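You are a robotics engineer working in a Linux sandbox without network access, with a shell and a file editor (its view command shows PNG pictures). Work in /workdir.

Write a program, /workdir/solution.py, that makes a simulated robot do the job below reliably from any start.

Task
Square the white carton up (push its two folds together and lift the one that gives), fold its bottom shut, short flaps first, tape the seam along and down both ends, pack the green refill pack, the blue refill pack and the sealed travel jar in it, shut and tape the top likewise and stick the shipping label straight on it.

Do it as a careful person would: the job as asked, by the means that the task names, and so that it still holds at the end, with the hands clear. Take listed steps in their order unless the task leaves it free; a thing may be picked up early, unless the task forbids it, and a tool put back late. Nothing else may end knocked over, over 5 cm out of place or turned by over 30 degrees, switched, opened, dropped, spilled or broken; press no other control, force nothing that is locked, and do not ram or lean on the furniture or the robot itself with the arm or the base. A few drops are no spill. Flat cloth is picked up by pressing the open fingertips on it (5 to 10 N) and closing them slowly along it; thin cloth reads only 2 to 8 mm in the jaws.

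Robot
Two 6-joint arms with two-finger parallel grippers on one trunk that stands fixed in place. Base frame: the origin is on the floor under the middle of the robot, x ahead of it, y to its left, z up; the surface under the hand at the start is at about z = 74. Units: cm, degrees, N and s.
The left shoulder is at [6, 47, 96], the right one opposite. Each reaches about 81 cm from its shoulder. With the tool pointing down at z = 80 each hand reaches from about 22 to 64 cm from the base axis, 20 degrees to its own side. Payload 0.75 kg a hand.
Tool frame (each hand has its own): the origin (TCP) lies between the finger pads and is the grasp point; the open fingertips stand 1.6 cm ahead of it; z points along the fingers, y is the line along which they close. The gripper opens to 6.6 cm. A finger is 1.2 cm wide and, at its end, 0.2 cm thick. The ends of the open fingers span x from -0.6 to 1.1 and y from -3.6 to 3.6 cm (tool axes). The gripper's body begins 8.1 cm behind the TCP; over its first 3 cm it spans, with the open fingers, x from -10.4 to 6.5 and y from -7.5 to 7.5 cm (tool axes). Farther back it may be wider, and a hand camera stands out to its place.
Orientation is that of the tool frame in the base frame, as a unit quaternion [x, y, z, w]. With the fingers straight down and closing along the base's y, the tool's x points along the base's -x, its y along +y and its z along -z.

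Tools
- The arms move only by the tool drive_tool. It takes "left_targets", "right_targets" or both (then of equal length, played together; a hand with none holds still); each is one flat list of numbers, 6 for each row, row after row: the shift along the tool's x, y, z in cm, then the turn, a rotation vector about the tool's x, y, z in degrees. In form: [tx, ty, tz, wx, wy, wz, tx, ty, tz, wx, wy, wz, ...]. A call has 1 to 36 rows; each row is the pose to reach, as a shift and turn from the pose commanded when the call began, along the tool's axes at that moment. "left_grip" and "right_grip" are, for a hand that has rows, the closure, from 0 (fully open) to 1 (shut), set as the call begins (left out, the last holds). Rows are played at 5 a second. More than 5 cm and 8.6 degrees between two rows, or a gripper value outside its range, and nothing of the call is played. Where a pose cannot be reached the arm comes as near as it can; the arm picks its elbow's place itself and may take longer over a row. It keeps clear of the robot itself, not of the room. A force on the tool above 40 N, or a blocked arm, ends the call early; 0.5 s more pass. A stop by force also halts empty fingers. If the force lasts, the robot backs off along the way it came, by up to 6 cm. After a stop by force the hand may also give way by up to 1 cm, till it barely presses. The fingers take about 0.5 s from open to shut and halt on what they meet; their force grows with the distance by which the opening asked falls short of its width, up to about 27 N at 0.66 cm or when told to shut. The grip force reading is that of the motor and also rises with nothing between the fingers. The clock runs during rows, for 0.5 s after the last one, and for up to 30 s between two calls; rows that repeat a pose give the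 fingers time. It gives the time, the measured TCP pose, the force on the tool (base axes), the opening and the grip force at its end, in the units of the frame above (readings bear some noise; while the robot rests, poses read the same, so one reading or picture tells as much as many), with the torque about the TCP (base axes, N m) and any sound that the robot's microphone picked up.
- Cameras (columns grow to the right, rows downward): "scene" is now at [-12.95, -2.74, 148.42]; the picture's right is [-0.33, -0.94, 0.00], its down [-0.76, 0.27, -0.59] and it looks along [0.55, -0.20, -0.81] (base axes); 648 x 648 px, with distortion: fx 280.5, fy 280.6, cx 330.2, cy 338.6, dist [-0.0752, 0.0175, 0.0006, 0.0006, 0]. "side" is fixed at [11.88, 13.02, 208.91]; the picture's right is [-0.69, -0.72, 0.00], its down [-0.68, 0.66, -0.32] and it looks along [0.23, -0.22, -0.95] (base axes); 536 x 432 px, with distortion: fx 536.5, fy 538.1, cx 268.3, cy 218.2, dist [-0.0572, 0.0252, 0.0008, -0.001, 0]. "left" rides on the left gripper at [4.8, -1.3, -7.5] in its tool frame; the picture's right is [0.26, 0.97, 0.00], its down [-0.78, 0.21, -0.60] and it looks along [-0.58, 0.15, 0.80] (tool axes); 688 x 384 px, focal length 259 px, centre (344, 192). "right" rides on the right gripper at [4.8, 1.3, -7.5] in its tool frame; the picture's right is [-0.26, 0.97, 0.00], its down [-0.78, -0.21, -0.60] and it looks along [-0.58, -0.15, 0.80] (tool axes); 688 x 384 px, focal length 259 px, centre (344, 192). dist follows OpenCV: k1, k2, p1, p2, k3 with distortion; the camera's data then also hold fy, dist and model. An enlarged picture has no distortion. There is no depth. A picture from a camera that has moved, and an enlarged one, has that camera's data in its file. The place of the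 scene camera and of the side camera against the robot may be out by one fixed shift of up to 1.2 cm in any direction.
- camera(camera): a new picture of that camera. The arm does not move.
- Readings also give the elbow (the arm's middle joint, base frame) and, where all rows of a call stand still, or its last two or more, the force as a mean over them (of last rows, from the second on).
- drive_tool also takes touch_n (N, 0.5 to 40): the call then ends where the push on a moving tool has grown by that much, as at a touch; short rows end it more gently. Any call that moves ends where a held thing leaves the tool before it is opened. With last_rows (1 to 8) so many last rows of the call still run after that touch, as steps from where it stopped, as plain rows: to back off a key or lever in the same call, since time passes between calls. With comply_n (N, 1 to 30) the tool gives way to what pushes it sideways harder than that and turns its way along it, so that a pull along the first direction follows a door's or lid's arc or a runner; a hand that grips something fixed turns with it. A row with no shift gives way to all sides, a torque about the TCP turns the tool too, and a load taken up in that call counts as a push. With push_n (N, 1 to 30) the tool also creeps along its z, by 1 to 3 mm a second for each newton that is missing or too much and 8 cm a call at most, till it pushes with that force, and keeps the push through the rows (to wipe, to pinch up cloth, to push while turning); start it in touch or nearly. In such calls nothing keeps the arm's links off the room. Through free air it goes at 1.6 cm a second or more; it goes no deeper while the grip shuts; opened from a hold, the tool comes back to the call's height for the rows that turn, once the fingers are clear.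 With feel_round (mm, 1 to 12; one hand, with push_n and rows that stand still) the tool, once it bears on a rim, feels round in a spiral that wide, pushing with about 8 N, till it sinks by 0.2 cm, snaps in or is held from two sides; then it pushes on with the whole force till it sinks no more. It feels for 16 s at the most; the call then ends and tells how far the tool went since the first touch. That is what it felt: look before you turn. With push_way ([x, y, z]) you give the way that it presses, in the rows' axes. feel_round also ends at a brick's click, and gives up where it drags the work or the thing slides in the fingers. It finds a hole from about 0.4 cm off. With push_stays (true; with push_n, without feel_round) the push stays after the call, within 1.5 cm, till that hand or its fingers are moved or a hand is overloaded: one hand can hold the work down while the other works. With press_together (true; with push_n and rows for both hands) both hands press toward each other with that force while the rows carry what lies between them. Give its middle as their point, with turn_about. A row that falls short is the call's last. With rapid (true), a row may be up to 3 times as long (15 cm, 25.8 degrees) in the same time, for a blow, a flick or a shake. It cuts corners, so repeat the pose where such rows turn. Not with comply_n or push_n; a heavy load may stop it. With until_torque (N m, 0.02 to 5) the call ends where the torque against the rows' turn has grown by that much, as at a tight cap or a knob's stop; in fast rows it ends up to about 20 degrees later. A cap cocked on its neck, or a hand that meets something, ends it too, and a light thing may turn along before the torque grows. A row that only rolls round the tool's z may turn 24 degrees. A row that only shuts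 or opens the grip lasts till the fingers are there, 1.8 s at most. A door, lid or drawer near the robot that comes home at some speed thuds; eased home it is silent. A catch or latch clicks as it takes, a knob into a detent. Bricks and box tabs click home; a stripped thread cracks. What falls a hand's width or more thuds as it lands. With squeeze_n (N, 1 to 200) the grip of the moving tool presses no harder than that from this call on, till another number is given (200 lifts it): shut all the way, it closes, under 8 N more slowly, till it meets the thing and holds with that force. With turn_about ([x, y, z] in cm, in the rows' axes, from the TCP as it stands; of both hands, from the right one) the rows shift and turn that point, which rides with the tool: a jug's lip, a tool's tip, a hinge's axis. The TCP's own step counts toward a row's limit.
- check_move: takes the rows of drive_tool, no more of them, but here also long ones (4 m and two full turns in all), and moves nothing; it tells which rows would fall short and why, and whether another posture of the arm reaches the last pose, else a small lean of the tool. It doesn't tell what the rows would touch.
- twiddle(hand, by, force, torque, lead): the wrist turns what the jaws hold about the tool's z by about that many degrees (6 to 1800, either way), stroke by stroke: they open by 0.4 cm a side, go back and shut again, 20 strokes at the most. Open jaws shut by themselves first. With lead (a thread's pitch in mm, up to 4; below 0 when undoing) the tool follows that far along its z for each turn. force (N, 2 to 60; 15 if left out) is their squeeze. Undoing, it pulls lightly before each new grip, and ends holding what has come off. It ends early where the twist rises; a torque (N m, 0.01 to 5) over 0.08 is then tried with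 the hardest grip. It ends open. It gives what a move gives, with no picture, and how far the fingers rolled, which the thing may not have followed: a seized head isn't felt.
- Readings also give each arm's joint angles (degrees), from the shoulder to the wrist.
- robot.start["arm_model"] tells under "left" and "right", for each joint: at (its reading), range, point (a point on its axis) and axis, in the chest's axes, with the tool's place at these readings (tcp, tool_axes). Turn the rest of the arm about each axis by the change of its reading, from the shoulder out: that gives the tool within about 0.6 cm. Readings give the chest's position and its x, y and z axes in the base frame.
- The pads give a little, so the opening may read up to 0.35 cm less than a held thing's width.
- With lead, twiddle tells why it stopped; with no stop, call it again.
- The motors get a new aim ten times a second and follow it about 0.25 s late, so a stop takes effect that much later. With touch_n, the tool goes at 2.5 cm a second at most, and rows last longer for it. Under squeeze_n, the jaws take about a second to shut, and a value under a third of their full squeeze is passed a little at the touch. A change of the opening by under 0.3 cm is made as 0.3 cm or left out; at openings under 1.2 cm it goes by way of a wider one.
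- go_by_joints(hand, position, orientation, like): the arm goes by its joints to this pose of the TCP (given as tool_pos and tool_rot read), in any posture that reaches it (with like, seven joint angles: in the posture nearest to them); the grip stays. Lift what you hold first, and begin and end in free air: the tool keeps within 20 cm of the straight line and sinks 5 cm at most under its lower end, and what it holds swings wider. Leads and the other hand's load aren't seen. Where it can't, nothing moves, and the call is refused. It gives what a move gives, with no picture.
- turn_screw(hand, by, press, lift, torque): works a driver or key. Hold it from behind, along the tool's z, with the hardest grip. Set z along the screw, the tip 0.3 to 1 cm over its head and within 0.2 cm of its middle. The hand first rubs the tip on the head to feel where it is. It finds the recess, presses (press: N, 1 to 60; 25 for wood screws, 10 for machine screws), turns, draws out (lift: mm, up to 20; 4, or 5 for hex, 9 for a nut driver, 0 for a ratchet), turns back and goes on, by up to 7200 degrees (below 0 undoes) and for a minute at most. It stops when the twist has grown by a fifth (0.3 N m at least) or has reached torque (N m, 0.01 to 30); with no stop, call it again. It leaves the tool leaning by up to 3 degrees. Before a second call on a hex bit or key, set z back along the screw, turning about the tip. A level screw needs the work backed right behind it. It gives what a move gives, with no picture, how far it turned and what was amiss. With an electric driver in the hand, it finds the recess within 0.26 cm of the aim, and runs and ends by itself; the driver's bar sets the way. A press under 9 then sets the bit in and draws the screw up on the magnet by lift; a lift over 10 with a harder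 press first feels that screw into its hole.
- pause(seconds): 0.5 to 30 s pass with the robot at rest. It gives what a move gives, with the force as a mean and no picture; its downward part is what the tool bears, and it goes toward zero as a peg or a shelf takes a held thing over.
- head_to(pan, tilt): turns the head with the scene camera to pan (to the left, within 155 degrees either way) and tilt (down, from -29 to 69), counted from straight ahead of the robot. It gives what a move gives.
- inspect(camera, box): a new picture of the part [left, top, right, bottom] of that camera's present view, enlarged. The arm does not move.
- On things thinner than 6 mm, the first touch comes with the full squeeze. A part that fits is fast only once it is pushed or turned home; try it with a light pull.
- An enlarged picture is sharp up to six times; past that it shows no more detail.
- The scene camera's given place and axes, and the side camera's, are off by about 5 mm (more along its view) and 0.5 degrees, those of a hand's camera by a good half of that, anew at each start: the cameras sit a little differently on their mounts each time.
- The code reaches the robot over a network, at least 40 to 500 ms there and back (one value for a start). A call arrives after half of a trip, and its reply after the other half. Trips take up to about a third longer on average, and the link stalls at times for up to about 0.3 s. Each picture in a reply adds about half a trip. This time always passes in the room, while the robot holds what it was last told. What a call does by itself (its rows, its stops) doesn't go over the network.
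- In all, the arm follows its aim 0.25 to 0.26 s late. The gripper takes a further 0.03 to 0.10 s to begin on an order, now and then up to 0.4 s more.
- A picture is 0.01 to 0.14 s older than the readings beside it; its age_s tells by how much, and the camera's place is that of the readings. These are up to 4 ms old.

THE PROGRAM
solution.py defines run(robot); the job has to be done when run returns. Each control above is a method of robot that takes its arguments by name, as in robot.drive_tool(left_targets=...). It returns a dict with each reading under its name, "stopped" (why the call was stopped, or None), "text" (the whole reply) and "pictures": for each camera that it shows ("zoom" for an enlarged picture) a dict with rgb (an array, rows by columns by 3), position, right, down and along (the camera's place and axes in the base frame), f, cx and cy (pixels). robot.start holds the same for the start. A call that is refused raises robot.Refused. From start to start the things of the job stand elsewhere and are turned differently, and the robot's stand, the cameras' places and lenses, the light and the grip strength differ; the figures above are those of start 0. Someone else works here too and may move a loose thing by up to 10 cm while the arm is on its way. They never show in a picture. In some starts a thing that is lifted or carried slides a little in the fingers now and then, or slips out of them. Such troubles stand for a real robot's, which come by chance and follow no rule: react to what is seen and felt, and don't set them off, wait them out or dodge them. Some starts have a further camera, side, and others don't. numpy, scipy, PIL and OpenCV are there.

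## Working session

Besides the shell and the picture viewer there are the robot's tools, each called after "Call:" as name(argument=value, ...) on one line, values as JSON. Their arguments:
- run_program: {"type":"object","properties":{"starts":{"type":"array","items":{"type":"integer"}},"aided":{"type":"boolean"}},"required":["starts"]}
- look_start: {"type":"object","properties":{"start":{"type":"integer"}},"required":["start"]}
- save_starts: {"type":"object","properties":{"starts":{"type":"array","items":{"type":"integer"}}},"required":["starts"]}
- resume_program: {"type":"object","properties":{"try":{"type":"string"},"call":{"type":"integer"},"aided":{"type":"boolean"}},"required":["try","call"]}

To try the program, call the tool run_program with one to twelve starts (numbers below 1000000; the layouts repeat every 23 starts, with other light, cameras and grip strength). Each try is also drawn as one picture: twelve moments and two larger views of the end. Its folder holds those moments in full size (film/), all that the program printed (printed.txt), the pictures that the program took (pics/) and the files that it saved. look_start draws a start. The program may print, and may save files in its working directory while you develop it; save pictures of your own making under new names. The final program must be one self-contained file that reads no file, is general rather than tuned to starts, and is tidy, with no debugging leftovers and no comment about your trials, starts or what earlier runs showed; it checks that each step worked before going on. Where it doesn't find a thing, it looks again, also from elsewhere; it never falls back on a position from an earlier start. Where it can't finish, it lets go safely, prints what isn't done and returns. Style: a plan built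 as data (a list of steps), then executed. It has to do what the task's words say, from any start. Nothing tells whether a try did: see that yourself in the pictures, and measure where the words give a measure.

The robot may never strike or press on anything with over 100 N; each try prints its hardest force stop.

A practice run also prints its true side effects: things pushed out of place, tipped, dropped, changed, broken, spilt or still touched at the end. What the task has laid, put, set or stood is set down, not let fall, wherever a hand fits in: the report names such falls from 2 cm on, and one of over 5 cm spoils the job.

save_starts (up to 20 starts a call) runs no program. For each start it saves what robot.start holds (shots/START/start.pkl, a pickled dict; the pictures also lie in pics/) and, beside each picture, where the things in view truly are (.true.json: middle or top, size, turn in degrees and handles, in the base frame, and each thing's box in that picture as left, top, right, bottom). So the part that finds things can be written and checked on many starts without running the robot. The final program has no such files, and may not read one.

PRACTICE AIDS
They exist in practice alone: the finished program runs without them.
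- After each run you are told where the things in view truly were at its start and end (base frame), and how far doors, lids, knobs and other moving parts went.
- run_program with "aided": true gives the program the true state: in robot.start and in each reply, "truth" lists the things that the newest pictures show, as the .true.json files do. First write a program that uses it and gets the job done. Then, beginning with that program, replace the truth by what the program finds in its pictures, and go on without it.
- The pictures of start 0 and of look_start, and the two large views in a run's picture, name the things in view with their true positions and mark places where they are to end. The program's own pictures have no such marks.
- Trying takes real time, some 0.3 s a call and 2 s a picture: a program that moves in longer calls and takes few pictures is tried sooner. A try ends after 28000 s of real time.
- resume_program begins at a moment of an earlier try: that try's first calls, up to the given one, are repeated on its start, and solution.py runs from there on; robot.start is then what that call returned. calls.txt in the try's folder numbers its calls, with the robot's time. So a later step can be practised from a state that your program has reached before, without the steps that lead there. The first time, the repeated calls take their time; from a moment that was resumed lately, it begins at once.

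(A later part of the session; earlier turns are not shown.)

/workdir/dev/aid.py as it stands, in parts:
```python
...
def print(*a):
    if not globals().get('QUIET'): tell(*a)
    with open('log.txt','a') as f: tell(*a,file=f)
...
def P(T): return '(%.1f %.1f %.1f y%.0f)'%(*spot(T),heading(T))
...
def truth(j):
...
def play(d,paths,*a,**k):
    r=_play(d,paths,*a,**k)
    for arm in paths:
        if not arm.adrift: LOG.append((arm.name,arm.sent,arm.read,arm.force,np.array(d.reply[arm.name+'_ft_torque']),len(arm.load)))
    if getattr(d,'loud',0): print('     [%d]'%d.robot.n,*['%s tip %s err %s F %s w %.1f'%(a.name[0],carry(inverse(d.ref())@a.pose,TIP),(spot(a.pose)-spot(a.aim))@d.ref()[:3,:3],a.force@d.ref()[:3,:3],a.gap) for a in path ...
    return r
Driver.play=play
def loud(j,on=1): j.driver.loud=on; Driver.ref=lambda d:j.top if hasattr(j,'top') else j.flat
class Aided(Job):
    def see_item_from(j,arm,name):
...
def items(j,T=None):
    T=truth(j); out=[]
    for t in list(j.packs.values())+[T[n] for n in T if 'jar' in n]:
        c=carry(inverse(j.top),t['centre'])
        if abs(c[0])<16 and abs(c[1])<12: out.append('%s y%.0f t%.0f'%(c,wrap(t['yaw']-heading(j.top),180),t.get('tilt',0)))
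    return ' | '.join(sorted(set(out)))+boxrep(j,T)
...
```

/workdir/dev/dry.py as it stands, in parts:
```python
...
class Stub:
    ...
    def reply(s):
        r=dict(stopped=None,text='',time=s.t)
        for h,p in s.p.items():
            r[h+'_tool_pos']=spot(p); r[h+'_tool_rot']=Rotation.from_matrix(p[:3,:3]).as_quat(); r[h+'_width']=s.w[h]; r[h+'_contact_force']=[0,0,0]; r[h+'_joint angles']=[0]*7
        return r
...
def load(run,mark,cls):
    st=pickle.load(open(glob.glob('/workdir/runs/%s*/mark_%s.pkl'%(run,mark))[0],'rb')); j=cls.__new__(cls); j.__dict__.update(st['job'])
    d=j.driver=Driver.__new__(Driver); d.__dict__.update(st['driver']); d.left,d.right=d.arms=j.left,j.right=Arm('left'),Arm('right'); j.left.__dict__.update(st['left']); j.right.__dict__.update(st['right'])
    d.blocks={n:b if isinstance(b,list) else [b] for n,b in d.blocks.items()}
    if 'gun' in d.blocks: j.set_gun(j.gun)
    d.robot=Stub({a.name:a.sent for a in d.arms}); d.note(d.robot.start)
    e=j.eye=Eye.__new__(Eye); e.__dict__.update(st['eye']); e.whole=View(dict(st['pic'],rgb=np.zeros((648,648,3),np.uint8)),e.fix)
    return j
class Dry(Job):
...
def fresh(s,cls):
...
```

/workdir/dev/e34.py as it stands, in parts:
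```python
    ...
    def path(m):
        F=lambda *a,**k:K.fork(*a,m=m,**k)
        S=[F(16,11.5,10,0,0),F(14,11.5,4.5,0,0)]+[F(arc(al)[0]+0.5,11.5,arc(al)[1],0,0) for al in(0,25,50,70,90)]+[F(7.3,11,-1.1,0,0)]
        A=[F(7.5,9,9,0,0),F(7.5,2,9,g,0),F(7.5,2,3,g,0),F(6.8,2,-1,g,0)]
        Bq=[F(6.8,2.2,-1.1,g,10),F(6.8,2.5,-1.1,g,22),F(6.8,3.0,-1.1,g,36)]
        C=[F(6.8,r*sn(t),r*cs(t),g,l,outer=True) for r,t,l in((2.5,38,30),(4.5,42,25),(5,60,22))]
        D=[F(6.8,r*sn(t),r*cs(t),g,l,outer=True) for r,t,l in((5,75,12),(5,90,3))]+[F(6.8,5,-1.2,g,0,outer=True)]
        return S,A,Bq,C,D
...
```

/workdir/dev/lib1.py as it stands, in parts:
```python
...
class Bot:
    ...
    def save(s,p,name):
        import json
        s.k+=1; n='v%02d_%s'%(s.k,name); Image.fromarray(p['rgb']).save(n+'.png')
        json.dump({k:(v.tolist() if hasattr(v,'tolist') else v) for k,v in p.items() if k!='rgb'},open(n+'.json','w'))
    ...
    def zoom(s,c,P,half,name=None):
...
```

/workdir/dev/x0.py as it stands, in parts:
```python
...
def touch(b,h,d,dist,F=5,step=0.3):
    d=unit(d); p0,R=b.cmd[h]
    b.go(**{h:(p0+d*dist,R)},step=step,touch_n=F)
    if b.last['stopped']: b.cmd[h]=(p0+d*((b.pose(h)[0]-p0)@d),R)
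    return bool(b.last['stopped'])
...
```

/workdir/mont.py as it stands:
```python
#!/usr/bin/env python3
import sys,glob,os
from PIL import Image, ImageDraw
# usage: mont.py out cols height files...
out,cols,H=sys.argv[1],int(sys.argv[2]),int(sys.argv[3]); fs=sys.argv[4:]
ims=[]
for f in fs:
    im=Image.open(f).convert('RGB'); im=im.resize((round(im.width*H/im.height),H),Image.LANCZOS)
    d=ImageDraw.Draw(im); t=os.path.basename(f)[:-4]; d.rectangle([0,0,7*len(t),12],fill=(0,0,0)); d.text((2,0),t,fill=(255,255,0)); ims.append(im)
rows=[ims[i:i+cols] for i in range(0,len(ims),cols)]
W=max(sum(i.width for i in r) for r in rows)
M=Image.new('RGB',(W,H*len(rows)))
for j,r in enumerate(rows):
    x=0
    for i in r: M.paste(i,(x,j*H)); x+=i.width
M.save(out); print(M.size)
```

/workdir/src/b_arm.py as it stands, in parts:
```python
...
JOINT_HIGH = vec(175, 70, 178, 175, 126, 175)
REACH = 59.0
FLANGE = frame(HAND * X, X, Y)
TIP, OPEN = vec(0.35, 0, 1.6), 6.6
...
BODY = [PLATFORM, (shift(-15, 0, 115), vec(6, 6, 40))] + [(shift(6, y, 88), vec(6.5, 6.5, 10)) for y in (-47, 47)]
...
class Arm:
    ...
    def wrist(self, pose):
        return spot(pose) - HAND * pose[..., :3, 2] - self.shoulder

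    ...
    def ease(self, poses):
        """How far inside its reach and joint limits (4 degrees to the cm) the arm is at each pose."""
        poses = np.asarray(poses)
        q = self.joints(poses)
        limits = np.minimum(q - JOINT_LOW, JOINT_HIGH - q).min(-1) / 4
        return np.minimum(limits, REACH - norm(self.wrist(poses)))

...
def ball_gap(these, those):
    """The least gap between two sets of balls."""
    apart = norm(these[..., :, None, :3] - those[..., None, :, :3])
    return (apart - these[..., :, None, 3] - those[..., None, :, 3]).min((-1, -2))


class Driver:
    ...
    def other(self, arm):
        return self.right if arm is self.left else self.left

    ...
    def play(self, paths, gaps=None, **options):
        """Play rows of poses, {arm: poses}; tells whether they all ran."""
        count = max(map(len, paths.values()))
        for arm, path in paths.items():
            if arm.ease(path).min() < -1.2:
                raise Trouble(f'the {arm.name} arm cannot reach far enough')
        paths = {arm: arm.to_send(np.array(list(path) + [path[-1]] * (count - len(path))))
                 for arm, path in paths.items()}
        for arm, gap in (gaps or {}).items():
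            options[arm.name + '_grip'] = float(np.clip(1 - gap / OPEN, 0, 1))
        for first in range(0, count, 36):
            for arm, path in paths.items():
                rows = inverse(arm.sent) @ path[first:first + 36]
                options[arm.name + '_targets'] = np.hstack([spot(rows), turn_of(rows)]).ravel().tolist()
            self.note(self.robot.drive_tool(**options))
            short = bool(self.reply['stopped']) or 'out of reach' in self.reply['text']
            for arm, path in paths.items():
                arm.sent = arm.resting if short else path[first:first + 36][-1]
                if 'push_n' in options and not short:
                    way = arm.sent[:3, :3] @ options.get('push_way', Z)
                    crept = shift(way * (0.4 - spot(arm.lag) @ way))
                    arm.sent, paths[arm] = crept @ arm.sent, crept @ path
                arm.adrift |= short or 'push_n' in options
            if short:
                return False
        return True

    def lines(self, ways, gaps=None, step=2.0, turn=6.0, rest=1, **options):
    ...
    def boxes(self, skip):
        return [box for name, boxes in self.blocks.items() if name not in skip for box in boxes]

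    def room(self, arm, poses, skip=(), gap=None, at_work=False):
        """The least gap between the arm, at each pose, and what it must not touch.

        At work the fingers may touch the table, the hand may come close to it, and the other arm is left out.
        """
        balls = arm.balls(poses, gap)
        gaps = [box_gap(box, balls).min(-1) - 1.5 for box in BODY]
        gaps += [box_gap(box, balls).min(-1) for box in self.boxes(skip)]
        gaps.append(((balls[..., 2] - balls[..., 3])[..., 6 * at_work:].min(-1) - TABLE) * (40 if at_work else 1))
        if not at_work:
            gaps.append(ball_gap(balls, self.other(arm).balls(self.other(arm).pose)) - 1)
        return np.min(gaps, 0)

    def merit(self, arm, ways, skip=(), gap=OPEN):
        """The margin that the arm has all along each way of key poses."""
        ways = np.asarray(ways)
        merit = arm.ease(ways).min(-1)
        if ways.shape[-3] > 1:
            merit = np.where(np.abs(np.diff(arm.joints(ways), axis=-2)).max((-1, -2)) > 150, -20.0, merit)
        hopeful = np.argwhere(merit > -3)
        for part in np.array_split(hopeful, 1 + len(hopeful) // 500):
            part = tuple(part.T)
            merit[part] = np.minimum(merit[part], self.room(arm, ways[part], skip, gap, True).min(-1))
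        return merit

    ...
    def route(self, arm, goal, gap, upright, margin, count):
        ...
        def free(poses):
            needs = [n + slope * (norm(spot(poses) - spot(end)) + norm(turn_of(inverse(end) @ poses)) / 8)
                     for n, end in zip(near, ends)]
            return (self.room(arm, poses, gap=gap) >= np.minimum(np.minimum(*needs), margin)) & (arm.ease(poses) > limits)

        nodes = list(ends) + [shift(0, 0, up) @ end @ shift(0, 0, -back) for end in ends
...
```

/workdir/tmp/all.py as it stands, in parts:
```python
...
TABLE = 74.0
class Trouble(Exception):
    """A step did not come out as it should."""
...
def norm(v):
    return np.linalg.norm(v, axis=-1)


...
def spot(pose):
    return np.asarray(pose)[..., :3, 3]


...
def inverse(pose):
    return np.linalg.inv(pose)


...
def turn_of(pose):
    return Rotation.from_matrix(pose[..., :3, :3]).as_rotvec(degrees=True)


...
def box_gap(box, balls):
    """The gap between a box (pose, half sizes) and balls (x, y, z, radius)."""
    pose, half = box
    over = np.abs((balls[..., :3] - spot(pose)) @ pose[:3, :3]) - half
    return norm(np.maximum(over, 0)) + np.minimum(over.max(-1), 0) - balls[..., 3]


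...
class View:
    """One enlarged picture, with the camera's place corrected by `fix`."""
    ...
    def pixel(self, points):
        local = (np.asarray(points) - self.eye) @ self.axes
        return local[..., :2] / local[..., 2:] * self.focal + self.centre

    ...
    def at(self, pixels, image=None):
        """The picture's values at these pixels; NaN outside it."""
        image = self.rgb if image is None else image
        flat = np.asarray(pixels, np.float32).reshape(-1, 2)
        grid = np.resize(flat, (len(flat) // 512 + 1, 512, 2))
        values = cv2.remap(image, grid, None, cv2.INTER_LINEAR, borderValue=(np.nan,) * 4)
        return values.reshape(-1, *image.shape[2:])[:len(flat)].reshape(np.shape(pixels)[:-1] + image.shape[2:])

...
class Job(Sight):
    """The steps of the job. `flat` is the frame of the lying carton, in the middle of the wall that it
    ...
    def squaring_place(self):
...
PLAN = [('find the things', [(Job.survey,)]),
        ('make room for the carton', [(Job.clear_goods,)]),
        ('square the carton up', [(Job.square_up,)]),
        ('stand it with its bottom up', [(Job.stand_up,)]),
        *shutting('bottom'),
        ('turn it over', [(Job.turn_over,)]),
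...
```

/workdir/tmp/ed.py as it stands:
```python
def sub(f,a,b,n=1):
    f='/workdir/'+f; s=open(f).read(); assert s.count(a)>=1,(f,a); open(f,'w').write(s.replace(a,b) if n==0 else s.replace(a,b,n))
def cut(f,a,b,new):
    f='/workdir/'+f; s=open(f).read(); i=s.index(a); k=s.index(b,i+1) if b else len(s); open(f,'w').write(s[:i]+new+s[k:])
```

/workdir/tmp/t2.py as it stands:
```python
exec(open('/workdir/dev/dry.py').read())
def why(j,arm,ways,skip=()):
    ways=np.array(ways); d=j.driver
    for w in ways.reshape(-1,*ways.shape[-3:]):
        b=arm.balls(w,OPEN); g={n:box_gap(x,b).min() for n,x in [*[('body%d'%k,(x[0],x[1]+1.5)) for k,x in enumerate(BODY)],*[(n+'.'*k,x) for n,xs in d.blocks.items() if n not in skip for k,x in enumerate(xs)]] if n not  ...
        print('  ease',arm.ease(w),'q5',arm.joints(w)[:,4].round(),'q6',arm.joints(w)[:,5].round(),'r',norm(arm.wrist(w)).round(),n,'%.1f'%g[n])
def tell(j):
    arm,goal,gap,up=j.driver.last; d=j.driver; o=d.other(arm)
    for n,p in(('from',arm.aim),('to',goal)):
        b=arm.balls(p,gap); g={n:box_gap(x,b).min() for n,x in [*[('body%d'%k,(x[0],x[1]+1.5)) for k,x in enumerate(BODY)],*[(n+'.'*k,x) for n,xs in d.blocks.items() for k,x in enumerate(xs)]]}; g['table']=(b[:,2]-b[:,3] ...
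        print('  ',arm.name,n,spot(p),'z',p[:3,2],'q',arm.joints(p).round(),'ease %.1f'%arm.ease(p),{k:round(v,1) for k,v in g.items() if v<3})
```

```bash
cd /workdir; cp -r src tmp/src_1950; cat > tmp/e1.py <<'E'
exec(open('/workdir/tmp/ed.py').read())
# route: margins for each obstacle of its own
cut('src/b_arm.py','    def room(self','    def merit(self','''    def room(self, arm, poses, skip=(), gap=None, at_work=False):
        """The gaps between the arm, at each pose, and each thing that it must not touch.

        At work the fingers may touch the table, the hand may come close to it, and the other arm is left out.
        """
        balls = arm.balls(poses, gap)
        gaps = [box_gap(box, balls).min(-1) - 1.5 for box in BODY]
        gaps += [box_gap(box, balls).min(-1) for box in self.boxes(skip)]
        gaps.append(((balls[..., 2] - balls[..., 3])[..., 6 * at_work:].min(-1) - TABLE) * (40 if at_work else 1))
        if not at_work:
            gaps.append(ball_gap(balls, self.other(arm).balls(self.other(arm).pose)) - 1)
        return np.stack(gaps, -1)

''')
sub('src/b_arm.py','self.room(arm, ways[part], skip, gap, True).min(-1))','self.room(arm, ways[part], skip, gap, True).min((-1, -2)))')
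sub('src/b_arm.py','''            needs = [n + slope * (norm(spot(poses) - spot(end)) + norm(turn_of(inverse(end) @ poses)) / 8)
                     for n, end in zip(near, ends)]
            return (self.room(arm, poses, gap=gap) >= np.minimum(np.minimum(*needs), margin)) & (arm.ease(poses) > limits)
''','''            needs = [n + slope * (norm(spot(poses) - spot(end)) + norm(turn_of(inverse(end) @ poses)) / 8)[:, None]
                     for n, end in zip(near, ends)]
            clear = self.room(arm, poses, gap=gap) >= np.minimum(np.minimum(*needs), margin)
            return clear.all(1) & (arm.ease(poses) > limits)
''')
sub('src/b_arm.py','''        return np.minimum(limits, REACH - norm(self.wrist(poses)))''','''        stretch = norm(self.wrist(poses))
        return np.minimum(limits, np.minimum(REACH - stretch, stretch - TUCK))''')
sub('src/b_arm.py','REACH = 59.0','TUCK, REACH = 19.0, 59.0            # the wrist\'s least and greatest distance from the shoulder')
sub('src/b_arm.py','''            if short:
                return False
        return True
''','''            for arm in paths:
                if arm.thing and 'left the tool' in (self.reply['stopped'] or '') and arm.gap < 1.5:
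                    raise Trouble(f'the {arm.thing} has slipped out of the hand')
            if short:
                return False
        return True
''')
E
python3 tmp/e1.py; grep -n "\.room(" src/*.py; cat > tmp/t5.py <<'E'
exec(open('/workdir/tmp/t2.py').read())
import os
def names(d,skip): return ['plat','trunk','shR','shL']+[n for n,bs in d.blocks.items() if n not in skip for b in bs]+['table']
_st=Job.station
def station(j,places,merit,moves,wish,now=None):
    r=_st(j,places,merit,moves,wish,now); out=[]; d=j.driver
    m=merit(r[None])[0]
    if m<1: out.append('own %.1f'%m)
    for k,(arm,ways) in enumerate(moves):
        w=r@np.asarray(ways); ms=d.merit(arm,w,['carton']); b=w[np.argmax(ms)]
        if ms.max()<1:
            g=d.room(arm,b,['carton'],OPEN,True).min(0); e=arm.ease(b)
            out.append('%d%s:'%(k,arm.name[0])+','.join(['%s%.1f'%(n[:5],x) for n,x in zip(names(d,['carton']),g) if x<1]+(['ease%.1f@%d r%.0f'%(e.min(),e.argmin(),norm(arm.wrist(b[e.argmin()])))] if e.min()<1 else [])))
    c=sys._getframe(1).f_code.co_name; c=sys._getframe(2).f_code.co_name if c=='standing_place' else c
    j.notes=getattr(j,'notes',{}); j.notes[c[:5]+('%d'%r[2,3])]='%s %s'%(P(r),' '.join(out)) if out else ''
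    return r
Dry.station=station
STEPS=[(a[0].__name__,*a[1:]) for t,acts in PLAN[1:] for a in acts]
for s in [s for s in eval(os.environ.get('S','range(23)'))][int(sys.argv[1])::2]:
    j=fresh(s,Dry); err=''; j.home=j.gun
    for name,*a in STEPS:
        try: getattr(j,name)(*a)
        except Trouble as e:
            err=' !!%s%s: %s %s'%(name,a,e,[f.lineno for f in traceback.extract_tb(e.__traceback__)[1:]]); pickle.dump({k:v for k,v in j.__dict__.items() if k not in('eye',)},open('/workdir/tmp/fail%d.pkl'%s,'wb')); break
    print('%2d e%.0f lab(%.0f %.0f)'%(s,j.edge,*spot(j.label)[:2]),'; '.join(k+' '+v for k,v in getattr(j,'notes',{}).items() if v),err,flush=True)
E
time ./dry.sh tmp/t5.py 520
```

```text
src/b_arm.py:244:            merit[part] = np.minimum(merit[part], self.room(arm, ways[part], skip, gap, True).min((-1, -2)))
src/b_arm.py:256:        near = np.minimum(self.room(arm, ends, gap=gap) - 0.3, margin)
src/b_arm.py:268:            clear = self.room(arm, poses, gap=gap) >= np.minimum(np.minimum(*needs), margin)
src/c_eye.py:152:        poses = poses[(arm.ease(poses) > 2) & (self.driver.room(arm, poses, gap=OPEN) > 2.5)]
 0 e25 lab(55 3) squar74 (38.4 -11.0 74.0 y-80) own 0.7 4r:plat0.7,ease0.7@0 r20; closi93 (33.9 -13.0 93.7 y-90) 0l:ease0.8@0 r58 1r:ease0.8@0 r58; closi86 (33.9 -13.0 86.3 y-95) own 1.0 2l:plat0.6 
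 1 e25 lab(55 9) closi93 (33.7 -13.0 93.7 y-90) 0l:ease0.8@0 r58 1r:ease0.9@0 r58; closi86 (33.7 -13.0 86.3 y-95) own 1.0 2l:plat0.4 
 2 e24 lab(50 9) squar74 (40.0 -17.5 74.0 y-90) 4r:plat0.7; closi86 (33.6 -13.0 86.3 y-95) 2l:plat0.4 5r:leafl0.1 
 3 e22 lab(52 11) squar74 (36.9 -13.0 74.0 y-62) own -0.3 4r:plat0.1,ease0.0@0 r19  !!stand_up[]: the right arm cannot reach far enough [69, 1613, 429]
 4 e23 lab(47 14) squar74 (41.8 -15.2 74.0 y-83) 0l:label0.3 1r:gun-0.1 4r:plat0.7; closi86 (32.6 -13.0 86.3 y-95) 0l:plat0.9 1r:plat0.8 2l:plat-0.3 5r:leafl0.1 
 5 e22 lab(58 10) closi86 (32.0 -13.0 86.3 y-95) 0l:plat0.4 1r:plat0.4 2l:plat-0.7 5r:leafl0.1 
 6 e25 lab(53 3) squar74 (43.6 -18.0 74.0 y-92) own 0.1 0l:feede0.1 1r:gun0.8 4r:plat0.9; closi93 (33.1 -13.0 93.7 y-90) 0l:ease0.9@0 r58; closi86 (34.6 -13.0 86.3 y-95) 5r:leafl0.1,ease1.0@0 r58 
 7 e24 lab(47 9) squar74 (37.0 -13.0 74.0 y-96) own 0.1 0l:feede0.4,label-0.0 4r:plat-0.1; turn_86 (32.5 2.0 86.3 y-95) own 0.9 0l:ease0.9@2 r58 3l:blue 0.9; closi86 (34.0 -13.0 86.3 y-95) 2l:plat0.7 5r:leafl0.1 
 8 e24 lab(47 15) squar74 (39.8 -15.0 74.0 y-83) 4r:plat0.7; closi86 (33.8 -13.0 86.3 y-95) 2l:plat0.5 5r:leafl0.3 
 9 e22 lab(53 6) squar74 (39.5 -19.0 74.0 y-88) own 0.1 1r:gun0.5 4r:plat0.6; closi86 (32.0 -13.0 86.3 y-95) 0l:plat0.4 1r:plat0.4 2l:plat-0.7 5r:leafl0.1 
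10 e22 lab(43 11) squar74 (38.4 -13.0 74.0 y-75) own 0.1 0l:ease0.7@1 r36 4r:plat0.6; turn_86 (29.4 0.5 86.3 y-85) own 0.4 0l:ease0.4@2 r59 3l:blue 0.7; closi86 (32.4 -13.0 86.3 y-95) 0l:plat0.7 1r:plat0.6 2l:plat-0.5 5r:leafl0.1; label86 (32.4 -13.0 86.3 y-95) own 0.5 
11 e26 lab(55 11) squar74 (37.3 -11.0 74.0 y-58) own 0.6 4r:ease0.8@0 r20; closi93 (32.8 -13.0 93.7 y-90) own 0.8 0l:ease1.0@0 r58; closi86 (34.3 -13.0 86.3 y-95) own 1.0 2l:plat0.9 
12 e24 lab(50 14) squar74 (40.0 -12.5 74.0 y-90) 4r:plat0.7; closi93 (32.7 -13.0 93.7 y-90) 0l:ease1.0@0 r58; closi86 (34.2 -13.0 86.3 y-95) 2l:plat0.8 5r:leafl0.1 
13 e31 lab(63 -5)   !!clear_goods[]: the goods could not be moved out of the way [1499]
14 e23 lab(56 14) closi86 (33.0 -13.0 86.3 y-95) 2l:plat-0.1 
15 e23 lab(57 2) closi86 (32.6 -13.0 86.3 y-95) 0l:plat0.9 1r:plat0.8 2l:plat-0.3 5r:leafl0.1 
16 e26 lab(58 15) squar74 (40.5 -11.3 74.0 y-81) 4r:plat0.8; closi93 (33.4 -13.0 93.7 y-90) own 0.8 0l:ease0.9@0 r58 1r:ease1.0@0 r58; closi86 (34.9 -14.5 86.3 y-95) own 1.0 
17 e29 lab(60 8) closi93 (36.2 -14.5 93.7 y-95) own 0.4 0l:ease0.3@0 r59 1r:ease0.3@0 r59; turn_86 (37.7 5.0 86.3 y-95) own 1.0 0l:ease0.8@2 r58 3l:green0.8; closi86 (37.7 -14.5 86.3 y-100) own 0.7 5r:ease0.4@0 r59 
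18 e23 lab(47 12) squar74 (38.8 -16.0 74.0 y-80) own 0.6 1r:gun0.9 4r:plat0.5; closi86 (32.8 -13.0 86.3 y-95) 1r:plat0.9 2l:plat-0.2 5r:leafl0.1 
19 e22 lab(49 -3) squar74 (39.3 -24.0 74.0 y-88) own -0.3 0l:feede-0.1,label0.6,ease0.4@0 r53 1r:gun0.7 4r:plat0.3  !!square_up[]: the left arm cannot reach far enough [1594, 61, 1551, 332, 329, 326, 293]
20 e21 lab(42 -0) squar74 (32.7 -23.0 74.0 y-76) own -1.3 1r:gun-1.0,gun0.6 4r:plat-0.9,shR-0.7,ease-0.4@1 r19; closi93 (29.7 -11.5 93.7 y-85) own 0.9  !!stand_up[]: the right arm cannot reach far enough [69, 1616, 329, 326, 293]
21 e29 lab(56 0) squar74 (40.9 -14.0 74.0 y-76) own 0.7 1r:gun0.8 4r:plat0.7; closi93 (36.4 -14.5 93.7 y-95) own 0.4 0l:ease0.3@0 r59 1r:ease0.2@0 r59; turn_86 (37.9 5.0 86.3 y-95) own 1.0 0l:ease0.7@2 r58 2r:ease0.9@1 r58 3l:green0.5; closi86 (37.9 -14.5 86.3 y-100) own 0.7 5r:ease0.2@0 r59 
22 e26 lab(54 15) squar74 (42.1 -14.7 74.0 y-85) 1r:gun1.0 4r:plat0.7; closi93 (32.8 -13.0 93.7 y-90) own 0.8 0l:ease1.0@0 r58; closi86 (34.3 -13.0 86.3 y-95) own 1.0 2l:plat0.9 
real	4m55.964s
user	9m0.356s
sys	0m6.992s
```

```bash
cd /workdir; cat > tmp/e2.py <<'E'
exec(open('/workdir/tmp/ed.py').read())
sub('src/b_arm.py','''        stretch = norm(self.wrist(poses))
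        return np.minimum(limits, np.minimum(REACH - stretch, stretch - TUCK))''','''        return np.minimum(limits, REACH - norm(self.wrist(poses)))''')
sub('src/b_arm.py','TUCK, REACH = 19.0, 59.0            # the wrist\'s least and greatest distance from the shoulder','REACH = 59.0')
sub('src/c_eye.py','self.driver.room(arm, poses, gap=OPEN) > 2.5','self.driver.room(arm, poses, gap=OPEN).min(1) > 2.5')
E
python3 tmp/e2.py; sed -n '1,/^Dry.station/p' tmp/t5.py > tmp/t6h.py; cat > tmp/t6.py <<'E'
exec(open('/workdir/tmp/t6h.py').read())
j=load('142_start1122',2,Dry); print(P(j.flat),P(j.gun),j.edge,{n:[spot(b[0]) for b in bs] for n,bs in j.driver.blocks.items()}); j.squaring_place(); print(j.notes,j.margin)
j=fresh(18,Dry); print(P(j.flat),P(j.gun),j.edge,{n:[spot(b[0]) for b in bs] for n,bs in j.driver.blocks.items()})
E=[25,25,24,23,23,22,25,24,24,22,22,26,24,31,23,23,26,29,23,22,21,30,26]
for s in range(23):
    T=lay.truth(s); j=fresh(s,Dry)
    for n,t in T.items():
        if not any(w in n for w in('carton','refill','jar','gun','label','feeder')): print(s,E[s],n,t.get('centre'),t.get('size'),t.get('yaw'),t.get('tilt'),t.get('foot_top_z'),'box front %.0f y %.0f'%(j.driver.blocks['leaflet'][0][0][0,3]-15,j.driver.blocks['leaflet'][0][0][1,3]))
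E
python3 tmp/t6.py
```

```text
(32.9 -8.5 74.0 y-80) (51.6 -41.9 76.9 y25) 22.599999999999977 {'blue pack': [array([25.5, 39.9, 76. ])], 'feeder': [array([50.3, 11.2, 77.7])], 'label': [array([47.7, 11.4, 81.5])], 'gun': [array([ 42.2, -40.8,  76.9]), array([ 28.7, -48.4,  76.9])], 'carton': [array([ 34.2, -16. ,  74.4])], 'leaflet': [array([ 75.6, -13.3,  87. ])], 'jar': [array([60.5, 37.5, 79.1])], 'green pack': [array([50.4, 37.7, 76. ])]}
{'squar74': '(32.6 -21.0 74.0 y-80) own -1.3 1r:gun-1.0,gun0.9 2r:gun-0.5,ease0.1@2 r33 4r:plat-0.9'} -1.3357072743833782
(32.3 -8.5 74.0 y-80) (64.0 -64.0 76.9 y0) 22.799999999999976 {'green pack': [array([31.3, 12.2, 76. ])], 'blue pack': [array([24.9, 40. , 76. ])], 'jar': [array([31. , 32.4, 79.1])], 'feeder': [array([49.8, 11.3, 77.7])], 'label': [array([47.2, 11.5, 81.5])], 'carton': [array([ 33.6, -16.1,  74.4])], 'gun': [array([ 56. , -59. ,  76.9]), array([ 40.5, -60.2,  76.9])], 'leaflet': [array([ 75.8, -13.4,  87. ])]}
4 23 leaflet [69.8, -19.6, 87.3] [42.0, 19.3, 26.5] -87.0 0 [74.0, 100.5] box front 61 y -21
10 22 leaflet [72.7, -18.5, 87.3] [42.0, 19.3, 26.5] -80.0 0 [74.0, 100.5] box front 60 y -16
15 23 leaflet [77.8, -29.5, 87.3] [42.0, 19.3, 26.5] -96.0 0 [74.0, 100.5] box front 61 y -25
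```

```bash
cd /workdir; cat > tmp/t7.py <<'E'
import glob,re,pickle,sys
sys.path.insert(0,'dev'); import lay
L={}
for r in sorted(glob.glob('runs/1[0-4]*')):
    try: s=open(r+'/log.txt').read()
    except Exception: continue
    m=re.findall(r'edge (\S+) (\S+) gun \((\S+) (\S+) \S+ y(\S+)\) label \((\S+) (\S+) \S+ y(\S+)\) (.*)',s)
    if m: L[int(r.split('start')[1])%23]=(r[5:],m[-1])
for s in range(23):
    T=lay.truth(s); t=T.get('blue tape gun')
    print(s,'truth',t and (t['handles'][0][:2],t['yaw']),L.get(s,'')and (L[s][0],' '.join(L[s][1][:8]),re.sub(r"[',]| 7\d\.\d",'',L[s][1][8])))
E
python3 tmp/t7.py
```

```text
0 truth None ('142_start1104', '25.6 44.8 67.5 -66.2 -11 56.0 3.3 23', '[(31.8 4.3 y-88) (41.4 2.7 y113) (42.0 14.3 y0)]')
1 truth None ('142_start1105', '25.4 44.8 60.8 -60.1 10 55.3 9.1 0', '[(32.7 14.6 y-111) (44.9 3.5 y100) (43.5 25.9 y0)]')
2 truth None ('142_start1106', '27.4 44.4 55.8 -60.4 10 50.6 8.7 -0', '[(27.9 4.9 y-86) (39.8 0.2 y-115) (33.3 24.0 y0)]')
3 truth None ('142_start1107', '21.8 44.6 57.8 -54.2 18 51.4 11.5 -2', '[(25.4 7.1 y-90) (38.6 6.8 y-29) (35.3 29.3 y0)]')
4 truth None ('138_start1085', '22.2 49.2 64.1 -62.5 -4 46.7 13.3 6', '[(27.0 10.2 y-79) (36.3 15.2 y78) (42.0 28.2 y0)]')
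5 truth None ('142_start1109', '22.0 49.6 60.0 -58.5 -5 57.7 9.6 25', '[(29.8 9.3 y61) (44.5 11.1 y69) (34.1 22.8 y0)]')
6 truth None ('138_start1087', '24.6 39.4 70.4 -69.0 -5 52.3 2.2 30', '[(32.1 -15.2 y-104) (30.7 -0.6 y-92) (32.2 17.2 y0)]')
7 truth None ('138_start1088', '22.4 49.6 58.3 -59.2 7 47.5 9.0 7', '[(27.1 5.8 y-102) (37.4 5.0 y-70) (33.7 32.9 y0)]')
8 truth None ('142_start1112', '21.4 49.2 64.4 -56.5 20 46.9 14.2 -18', '[(27.5 0.8 y-72) (36.9 7.2 y-89) (37.1 24.8 y0)]')
9 truth None ('142_start1113', '22.0 39.4 60.2 -62.7 23 53.3 5.5 -7', '[(28.3 16.6 y-0) (28.0 -0.3 y-111) (54.4 -9.1 y0)]')
10 truth None 
11 truth None ('131_start1046', '25.4 49.4 67.8 -63.1 -8 54.8 11.2 10', '[(31.1 12.9 y-87) (41.5 11.1 y-112) (37.4 26.8 y0)]')
12 truth None ('138_start1093', '21.8 49.4 55.6 -54.9 11 49.4 13.9 0', '[(25.7 9.1 y78) (36.4 9.9 y-93) (26.7 27.2 y0)]')
13 truth None ('131_start1048', '29.8 34.6 65.7 -64.2 12 62.9 -5.4 -1', '[(34.7 -9.2 y-98) (47.0 -4.2 y79) (50.3 15.6 y0)]')
14 truth None ('142_start1118', '21.6 54.4 56.3 -51.7 24 55.4 14.3 -3', '[(25.9 11.3 y-77) (41.8 13.9 y-33) (29.6 25.4 y0)]')
15 truth None ('138_start1096', '21.8 39.6 59.8 -64.9 1 56.8 2.3 -16', '[(45.6 20.9 y-44) (35.4 3.9 y-94) (32.4 18.9 y0)]')
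16 truth None ('142_start1120', '25.4 54.4 62.5 -48.6 25 58.8 14.6 -18', '[(32.4 13.2 y-77) (44.3 12.6 y-51) (37.3 30.0 y0)]')
17 truth None 
18 truth None ('142_start1122', '22.6 54.6 51.6 -41.9 25 47.7 11.4 -4', '[(31.8 12.1 y-168) (25.5 39.9 y178) (31.7 32.2 y0)]')
19 truth ([37.0, -64.7], -10.0) 
20 truth ([34.8, -61.6], -10.0) ('131_start1055', '22.6 39.8 58.3 -69.1 -9 42.8 -0.0 17', '[(25.4 10.7 y-135) (27.9 -3.7 y-167) (38.1 23.3 y0)]')
21 truth None ('131_start1056', '29.8 39.2 72.0 -65.6 24 56.2 -0.1 12', '[(41.5 -2.0 y-28) (39.5 24.4 y-168) (43.8 9.5 y0)]')
22 truth None 
```

```bash
cd /workdir; ls runs/142_start1106/pics | sed -n '1,12p;40,80p' | tr '\n' ' '; sed -n 1,75p src/c_eye.py; cat dev/see.py
```

```text
000_left.json 000_left.png 000_right.json 000_right.png 000_scene.json 000_scene.png 000_side.json 000_side.png 002_scene.json 002_scene.png 008_zoom.json 008_zoom.png 047_zoom.png 050_zoom.json 050_zoom.png 053_zoom.json 053_zoom.png 056_zoom.json 056_zoom.png 057_zoom.json 057_zoom.png 058_zoom.json 058_zoom.png 059_zoom.json 059_zoom.png 060_zoom.json 060_zoom.png 062_zoom.json 062_zoom.png 063_zoom.json 063_zoom.png 064_zoom.json 064_zoom.png 065_zoom.json 065_zoom.png 066_zoom.json 066_zoom.png 067_zoom.json 067_zoom.png 068_zoom.json 068_zoom.png 085_zoom.json 085_zoom.png 086_zoom.json 086_zoom.png 087_zoom.json 087_zoom.png 088_zoom.json 088_zoom.png 089_zoom.json 089_zoom.png 090_zoom.json 090_zoom.png # ---------------------------------------------------------------- the scene camera

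FINGER_END = np.array([*product((-0.17, 0.85), (0, 0.15), [1.6]), *product((-1.25, 1.4), (0.28, 1.5), [-1.4])])


class View:
    """One enlarged picture, with the camera's place corrected by `fix`."""

    def __init__(self, picture, fix):
        self.picture = picture
        self.focal = vec(picture['f'], picture.get('fy', picture['f']))
        self.centre = vec(picture['cx'], picture['cy'])
        self.mend(fix)

    @property
    def rgb(self):
        return np.asarray(self.picture['rgb'], np.float32)

    @property
    def grey(self):
        return self.rgb.mean(2)

    def mend(self, fix):
        given = np.column_stack([self.picture[axis] for axis in ('right', 'down', 'along')])
        self.axes = screw(0 * Z, fix[3:])[:3, :3] @ given
        self.eye = self.picture['position'] + fix[:3]

    def pixel(self, points):
        local = (np.asarray(points) - self.eye) @ self.axes
        return local[..., :2] / local[..., 2:] * self.focal + self.centre

    def scale(self, point):
        """Pixels to the cm at this point."""
        return self.focal[0] / ((point - self.eye) @ self.axes[:, 2])

    def ground(self, pixels, z):
        """Where these pixels lie on the level plane at height z."""
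        flat = (np.asarray(pixels) - self.centre) / self.focal
        rays = np.concatenate([flat, np.ones_like(flat[..., :1])], -1) @ self.axes.T
        return self.eye + rays * (z - self.eye[2]) / rays[..., 2:]

    def at(self, pixels, image=None):
        """The picture's values at these pixels; NaN outside it."""
        image = self.rgb if image is None else image
        flat = np.asarray(pixels, np.float32).reshape(-1, 2)
        grid = np.resize(flat, (len(flat) // 512 + 1, 512, 2))
        values = cv2.remap(image, grid, None, cv2.INTER_LINEAR, borderValue=(np.nan,) * 4)
        return values.reshape(-1, *image.shape[2:])[:len(flat)].reshape(np.shape(pixels)[:-1] + image.shape[2:])

    def hidden(self, points, balls):
        """Whether balls stand between the camera and each point."""
        rays, middles = np.asarray(points) - self.eye, balls[:, :3] - self.eye
        along = unit(rays) @ middles.T
        aside = (middles ** 2).sum(1) - along ** 2
        return ((aside < balls[:, 3] ** 2) & (along < norm(rays)[..., None] + balls[:, 3])).any(-1)


class Eye:
    def __init__(self, robot):
        self.robot = robot
        self.fix = np.zeros(6)
        robot.head_to(pan=-10, tilt=50)
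        self.whole = View(robot.camera(camera='scene')['pictures']['scene'], self.fix)

    def look(self, point, half):
        """An enlarged picture that spans `half` to each side of the point."""
        size = vec(*np.shape(self.whole.picture['rgb'])[1::-1])
        radius = np.clip(half * self.whole.scale(point), size.min() / 12, size.min() / 2)
        middle = np.clip(self.whole.pixel(point), radius, size - radius)
        box = [int(v) for v in (*(middle - radius), *(middle + radius))]
        return View(self.robot.inspect(camera='scene', box=box)['pictures']['zoom'], self.fix)

    def look_from(self, arm):
        """A picture from the camera on this hand."""
        picture = self.robot.camera(camera=arm.name)['pictures'][arm.name]
exec(open('/workdir/dev/dry.py').read())
from PIL import Image
def view(run,k):
    f=glob.glob('/workdir/runs/%s*/v%03d*.pkl'%(run,k))[0]; m=pickle.load(open(f,'rb')); v=View(dict(m['pic'],rgb=np.array(Image.open(f[:-3]+'png'))),m['fix']); v.meta=m; v.state=m['state']
    v.balls=[]
    for n,p,g,l in m['arms']: a=Arm(n); a.gap=g; a.load=l; v.balls.append(a.balls(p))
    v.balls=np.concatenate(v.balls); return v
```

```bash
cd /workdir; cat > tmp/t8.py <<'E'
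exec(open('/workdir/dev/see.py').read())
import json
def pic(f):
    m=json.load(open(f[:-3]+'json')); m['rgb']=np.array(Image.open(f).convert('RGB')); m['position']=np.array(m['position']); return m
rows=[]; lab=[]
for r in sorted(glob.glob('runs/142*')+glob.glob('runs/138*')+glob.glob('runs/131*'),key=lambda r:int(r.split('start')[1])%23):
    try: st=pickle.load(open(r+'/mark_1.pkl','rb'))
    except Exception: continue
    fs=[f for f in sorted(glob.glob(r+'/pics/*zoom.png')) if int(f.split('/')[-1][:3])<=st['n']]
    best=None
    for f in fs[-9:]:
        m=json.load(open(f[:-3]+'json'))
        if best is None or m['f']<=best[0]: best=(m['f'],f)
    v=View(pic(best[1]),st['eye']['fix']); xs,ys=np.arange(16,40,0.2),np.arange(-60,30,0.2)
    rgb=v.at(v.pixel(np.dstack(np.broadcast_arrays(xs,ys[:,None],TABLE))))
    prof=np.nanmedian(rgb.mean(2),axis=0); print('%2d'%(int(r.split('start')[1])%23),r[5:8],'%.1f'%st['job']['edge'],' '.join('%3d'%p for p in prof[10:90:3]))
    rows.append(np.nan_to_num(rgb[::2]).astype(np.uint8))
print('           ',' '.join('%3d'%x for x in xs[10:90:3]*10))
Image.fromarray(np.vstack([np.hstack(rows[:15]),np.hstack((rows[15:]+[rows[0]*0]*15)[:15])])).save('tmp/m.png')
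E
python3 tmp/t8.py
```

```text
 0 142 25.6  76  77  77  77  78  78  78  78 107 108  71  57  54 187 190 191 191 191 191 191 192 192 192 192 192 190 188
 0 138 25.6  74  74  74  74  74  74  74  74 104 101  69  63  60 179 181 181 182 183 185 185 185 186 186 187 186 187 184
 0 131 25.4  71  72  72  73  73  73  74  72 114 113  64  66  69 181 182 184 186 185 185 185 185 186 186 186 185 184 179
 1 142 25.4  72  72  72  72  72  72  72  72  77  77  49  49  91 174 175 175 177 176 175 172 168 163 148  89 178 195 194
 1 138 25.4  73  73  73  74  73  72  73  78  94  94  68  68 130 181 182 183 184 185 184 183 179 173 158 109 193 209 208
 1 131 25.2  64  65  65  66  65  65  65  80  80  81  48  48 108 162 162 162 162 162 161 159 154 144 127  92 171 179 178
 2 142 27.4  62  63  63  65  65  65  65  59 152 152 149 144 136 123 105  76 167 170 169 169 169 169 169 169 169 169 168
 3 142 21.8  57  57  57  58  58  58  56 148 147 147 148 149 150 150 150 153 153 153 153 153 152 151 149 147 150 153 157
 3 131 22.0  59  59  59  60  60  60  61 136 151 151 153 153 153 154 154 156 157 157 156 157 156 155 152 151 152 155 160
 4 138 22.2  58  57  59  60  60  59  60 115 141 141 142 142 143 143 143 143 141 145 146 150 154 156 156 157 158 157 157
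 5 142 22.0  45  45  45  46  46  45  45 104 126 126 126 128 130 132 133 134 137 139 140 141 141 142 142 142 143 142 143
 5 131 22.0  69  69  69  69  69  69  70 141 177 179 181 182 184 185 185 187 188 188 189 190 190 191 192 193 193 194 194
 6 138 24.6  62  63  63  63  63  62  77  77  74  51  50 150 156 156 158 159 160 159 159 160 159 161 161 162 164 164 163
 6 131 24.8  58  58  58  58  57  58  59  76  76  48  48 104 144 145 146 147 147 148 148 148 149 148 149 151 152 153 152
 7 138 22.4  63  63  64  64  64  63  64  75 158 157 158 158 155 152 150 148 147 148 152 167 165 173 176 177 177 177 177
 8 142 21.4  52  52  52  52  52  53 140 133 133 132 133 134 133 134 135 135 137 138 138 138 138 138 138 138 138 137 134
 8 138 21.6  62  62  62  62  62  62 159 155 155 155 156 156 155 156 157 158 160 159 160 160 160 159 160 159 159 159 156
 9 142 22.0  66  66  67  68  69  69  69 125 160 154 146 122  84 145 178 180 181 181 182 182 182 182 181 181 180 175 172
 9 131 22.0  58  58  58  59  59  58  58 130 141 138 125 105  70 157 160 161 162 162 162 162 162 162 161 161 160 152 154
11 131 25.4  54  54  54  54  54  55  55  66  81  82  45  46  58 138 139 140 141 142 144 146 145 146 148 150 150 149 150
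12 138 21.8  57  57  57  57  57  57  55 148 147 147 145 140 130 120 100 165 165 166 166 168 168 168 169 170 169 169 169
13 131 29.8  52  51  51  52  51  51  52  67  67  68  68  69  69  69  69  69  69  38  38  37 143 142 141 138 137 136 135
14 142 21.6  66  66  67  67  68  68 176 167 168 168 167 167 166 164 165 166 165 164 165 165 164 165 166 167 167 167 169
14 138 21.4  58  59  58  59  58  58 113 152 152 152 152 152 151 151 152 152 152 152 152 152 152 152 152 152 152 152 152
15 138 21.8  62  63  63  63  64  63  64 154 150 150 146 146 146 146 156 166 167 168 168 169 169 168 169 168 167 168 168
16 142 25.4  63  63  63  64  64  64  63  90  93  98  55  55 129 162 163 165 166 167 170 173 174 175 175 176 176 177 177
16 138 25.2  60  60  60  60  59  60  60  69  74  67  46  45 150 157 158 160 160 160 161 164 167 170 173 174 174 175 175
18 142 22.6  54  55  55  55  55  55  55  55 143 150 151 153 153 154 153 154 155 155 155 155 156 157 157 157 159 160 160
20 131 22.6  63  64  64  65  65  65  66  66 142 160 164 169 169 169 170 171 173 175 175 176 177 177 177 179 179 178 178
21 131 29.8  67  67  67  67  67  67  68  79  79  79  80  80  82  81  81  82  83  54  57  56 167 168 169 171 171 174 176
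            179 185 191 197 203 209 215 221 227 233 239 245 251 257 263 269 275 281 287 293 299 305 311 317 323 329 335
```

View /workdir/tmp/m.png

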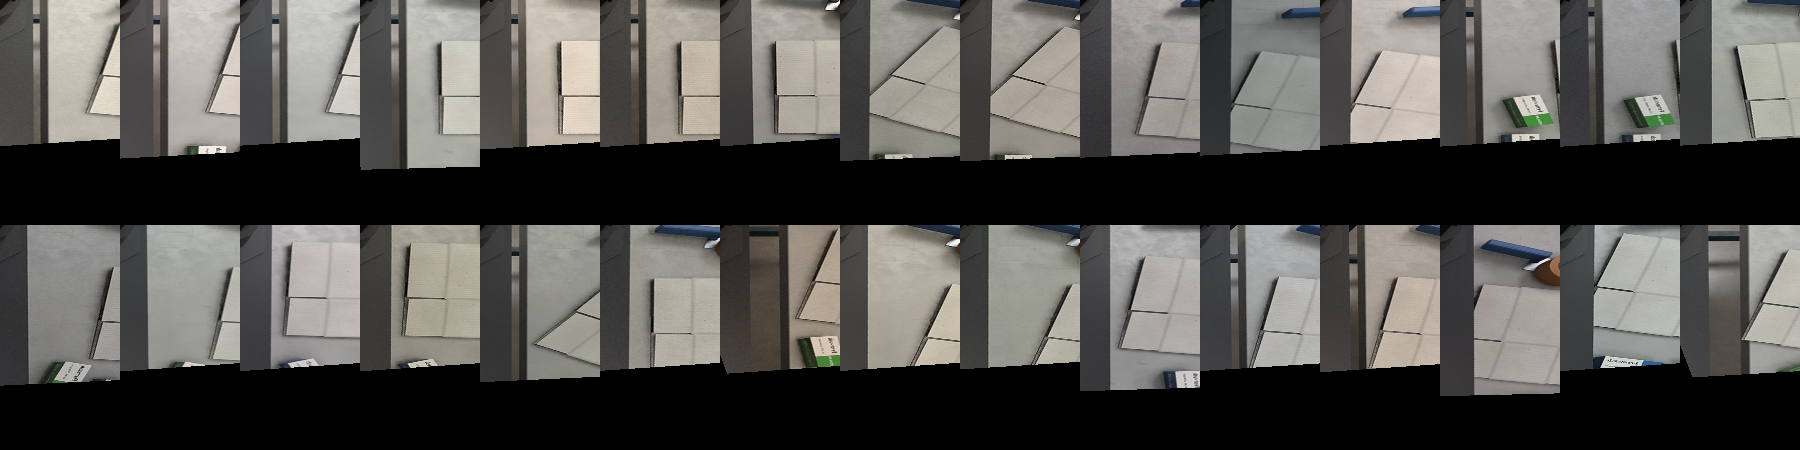

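```bash
cd /workdir; grep -B6 -A8 "label is not" runs/142_start1118/log.txt | cut -c1-200; grep -B4 -A8 "label is not" runs/142_start1107/log.txt | cut -c1-200; ls runs/142_start1118/pics | grep -E "^57[0-6].*png"; python3 mont.py tmp/m.png 3 520 runs/142_start1118/pics/574_zoom.png $(ls runs/142_start1107/pics/*1059*png) shots/20/pics/*scene.png shots/18/pics/*scene.png shots/13/pics/*scene.png shots/19/pics/*scene.png
```

```text
   v107 taped (32.2 -13.1 86.3 y-98) q 0.76 10.5 
   v108 seam (32.2 -13.1 86.3 y-98) q 0.76 laid 10.5 
   v109 wall left 6.25
   v110 wall right 3.25
#27 check_tape done: call 572 t=1354 cpu 3 margin 0.0 rss 366
   v111 taped (32.2 -13.1 86.3 y-98) q 0.76 10.5  || box [-0.3  0.5 -0. ] y-0 t0 btf=90 ftf=90
TROUBLE 28 take_label () Trouble('the label is not to be seen') [('take_label', 2089), ('see_label', 973), ('find', 937)] call 574
   at l tip [34.5  5.  87.1] err [-0.1  0.1 -0.1] F [-5.5  5.7  0.8] w 6.61 ease 10.9
   at r tip [ 30.  -31.2  87.6] err [ 0.2 -0.   0.4] F [1.4 0.3 5.1] w 6.57 ease 9.0
Could not stick the label on: the label is not to be seen.
   withdrawn right
   withdrawn left
   v113 top (32.2 -13.1 86.3 y-98) sh 90 [ 22.  18. 108.  70.] q 0.42 
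   v114 taped (32.2 -13.1 86.3 y-98) q 0.77 10.5 
#28 take_label done: call 595 t=1420 cpu 6 margin 2.5 rss 366
   v115 taped (32.3 -13.1 86.3 y-98) q 0.73 10.5  || box [-0.3  0.5 -0. ] y-0 t0 btf=90 ftf=90
   v116 held label q 0.74 (0.9 -0.3 0.0 y2) true [1.3 2.7 6.2] yaw 0.0 tilt 39 z [89.1, 95.8]
   v117 held label q 0.90 (-0.9 0.3 0.0 y-1) true [0.2 3.1 5.8] yaw -1.0 tilt 39 z [88.7, 95.4]
   v230 wall left 5.75
   v231 wall right 3.5
#27 check_tape done: call 1057 t=2119 cpu 4 margin 2.4 rss 365
   v232 taped (35.2 -14.0 86.3 y-98) q 0.80 10.5  || box [ 0.   0.3 -0. ] y-0 t0 btf=90 ftf=90
TROUBLE 28 take_label () Trouble('the label is not to be seen') [('take_label', 2089), ('see_label', 973), ('find', 937)] call 1059
   at l tip [37.5  4.2 87.3] err [-0.2  0.2  0. ] F [-6.2  7.2  1.2] w 6.57 ease 9.2
   at r tip [ 33.  -32.   87.8] err [ 0.2 -0.   0.5] F [ 1.4 -0.9  5.8] w 6.57 ease 9.4
Could not stick the label on: the label is not to be seen.
   withdrawn right
   withdrawn left
   v234 top (34.8 -14.0 86.3 y-98) sh 90 [ 43.  18. 105.  69.] q 0.41 
   v235 taped (35.2 -14.0 86.3 y-98) q 0.79 10.5 
#28 take_label done: call 1079 t=2185 cpu 15 margin 2.5 rss 365
   v236 taped (35.2 -14.0 86.3 y-98) q 0.76 10.5  || box [ 0.   0.3 -0. ] y-0 t0 btf=90 ftf=90
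   v237 held label q 0.90 (-0.3 0.2 0.0 y0) true [0.7 3.  5.7] yaw 0.0 tilt 40 z [88.5, 95.3]
#29 lay_label done: call 1088 t=2199 cpu 2 margin 2.5 rss 365
571_zoom.png
572_zoom.pngls: cannot access 'runs/142_start1107/pics/*1059*png': No such file or directory
Traceback (most recent call last):
  File "/workdir/mont.py", line 8, in <module>
    im=Image.open(f).convert('RGB'); im=im.resize((round(im.width*H/im.height),H),Image.LANCZOS)
       ~~~~~~~~~~^^^
FileNotFoundError: [Errno 2] No such file or directory: 'runs/142_start1118/pics/574_zoom.png'
```

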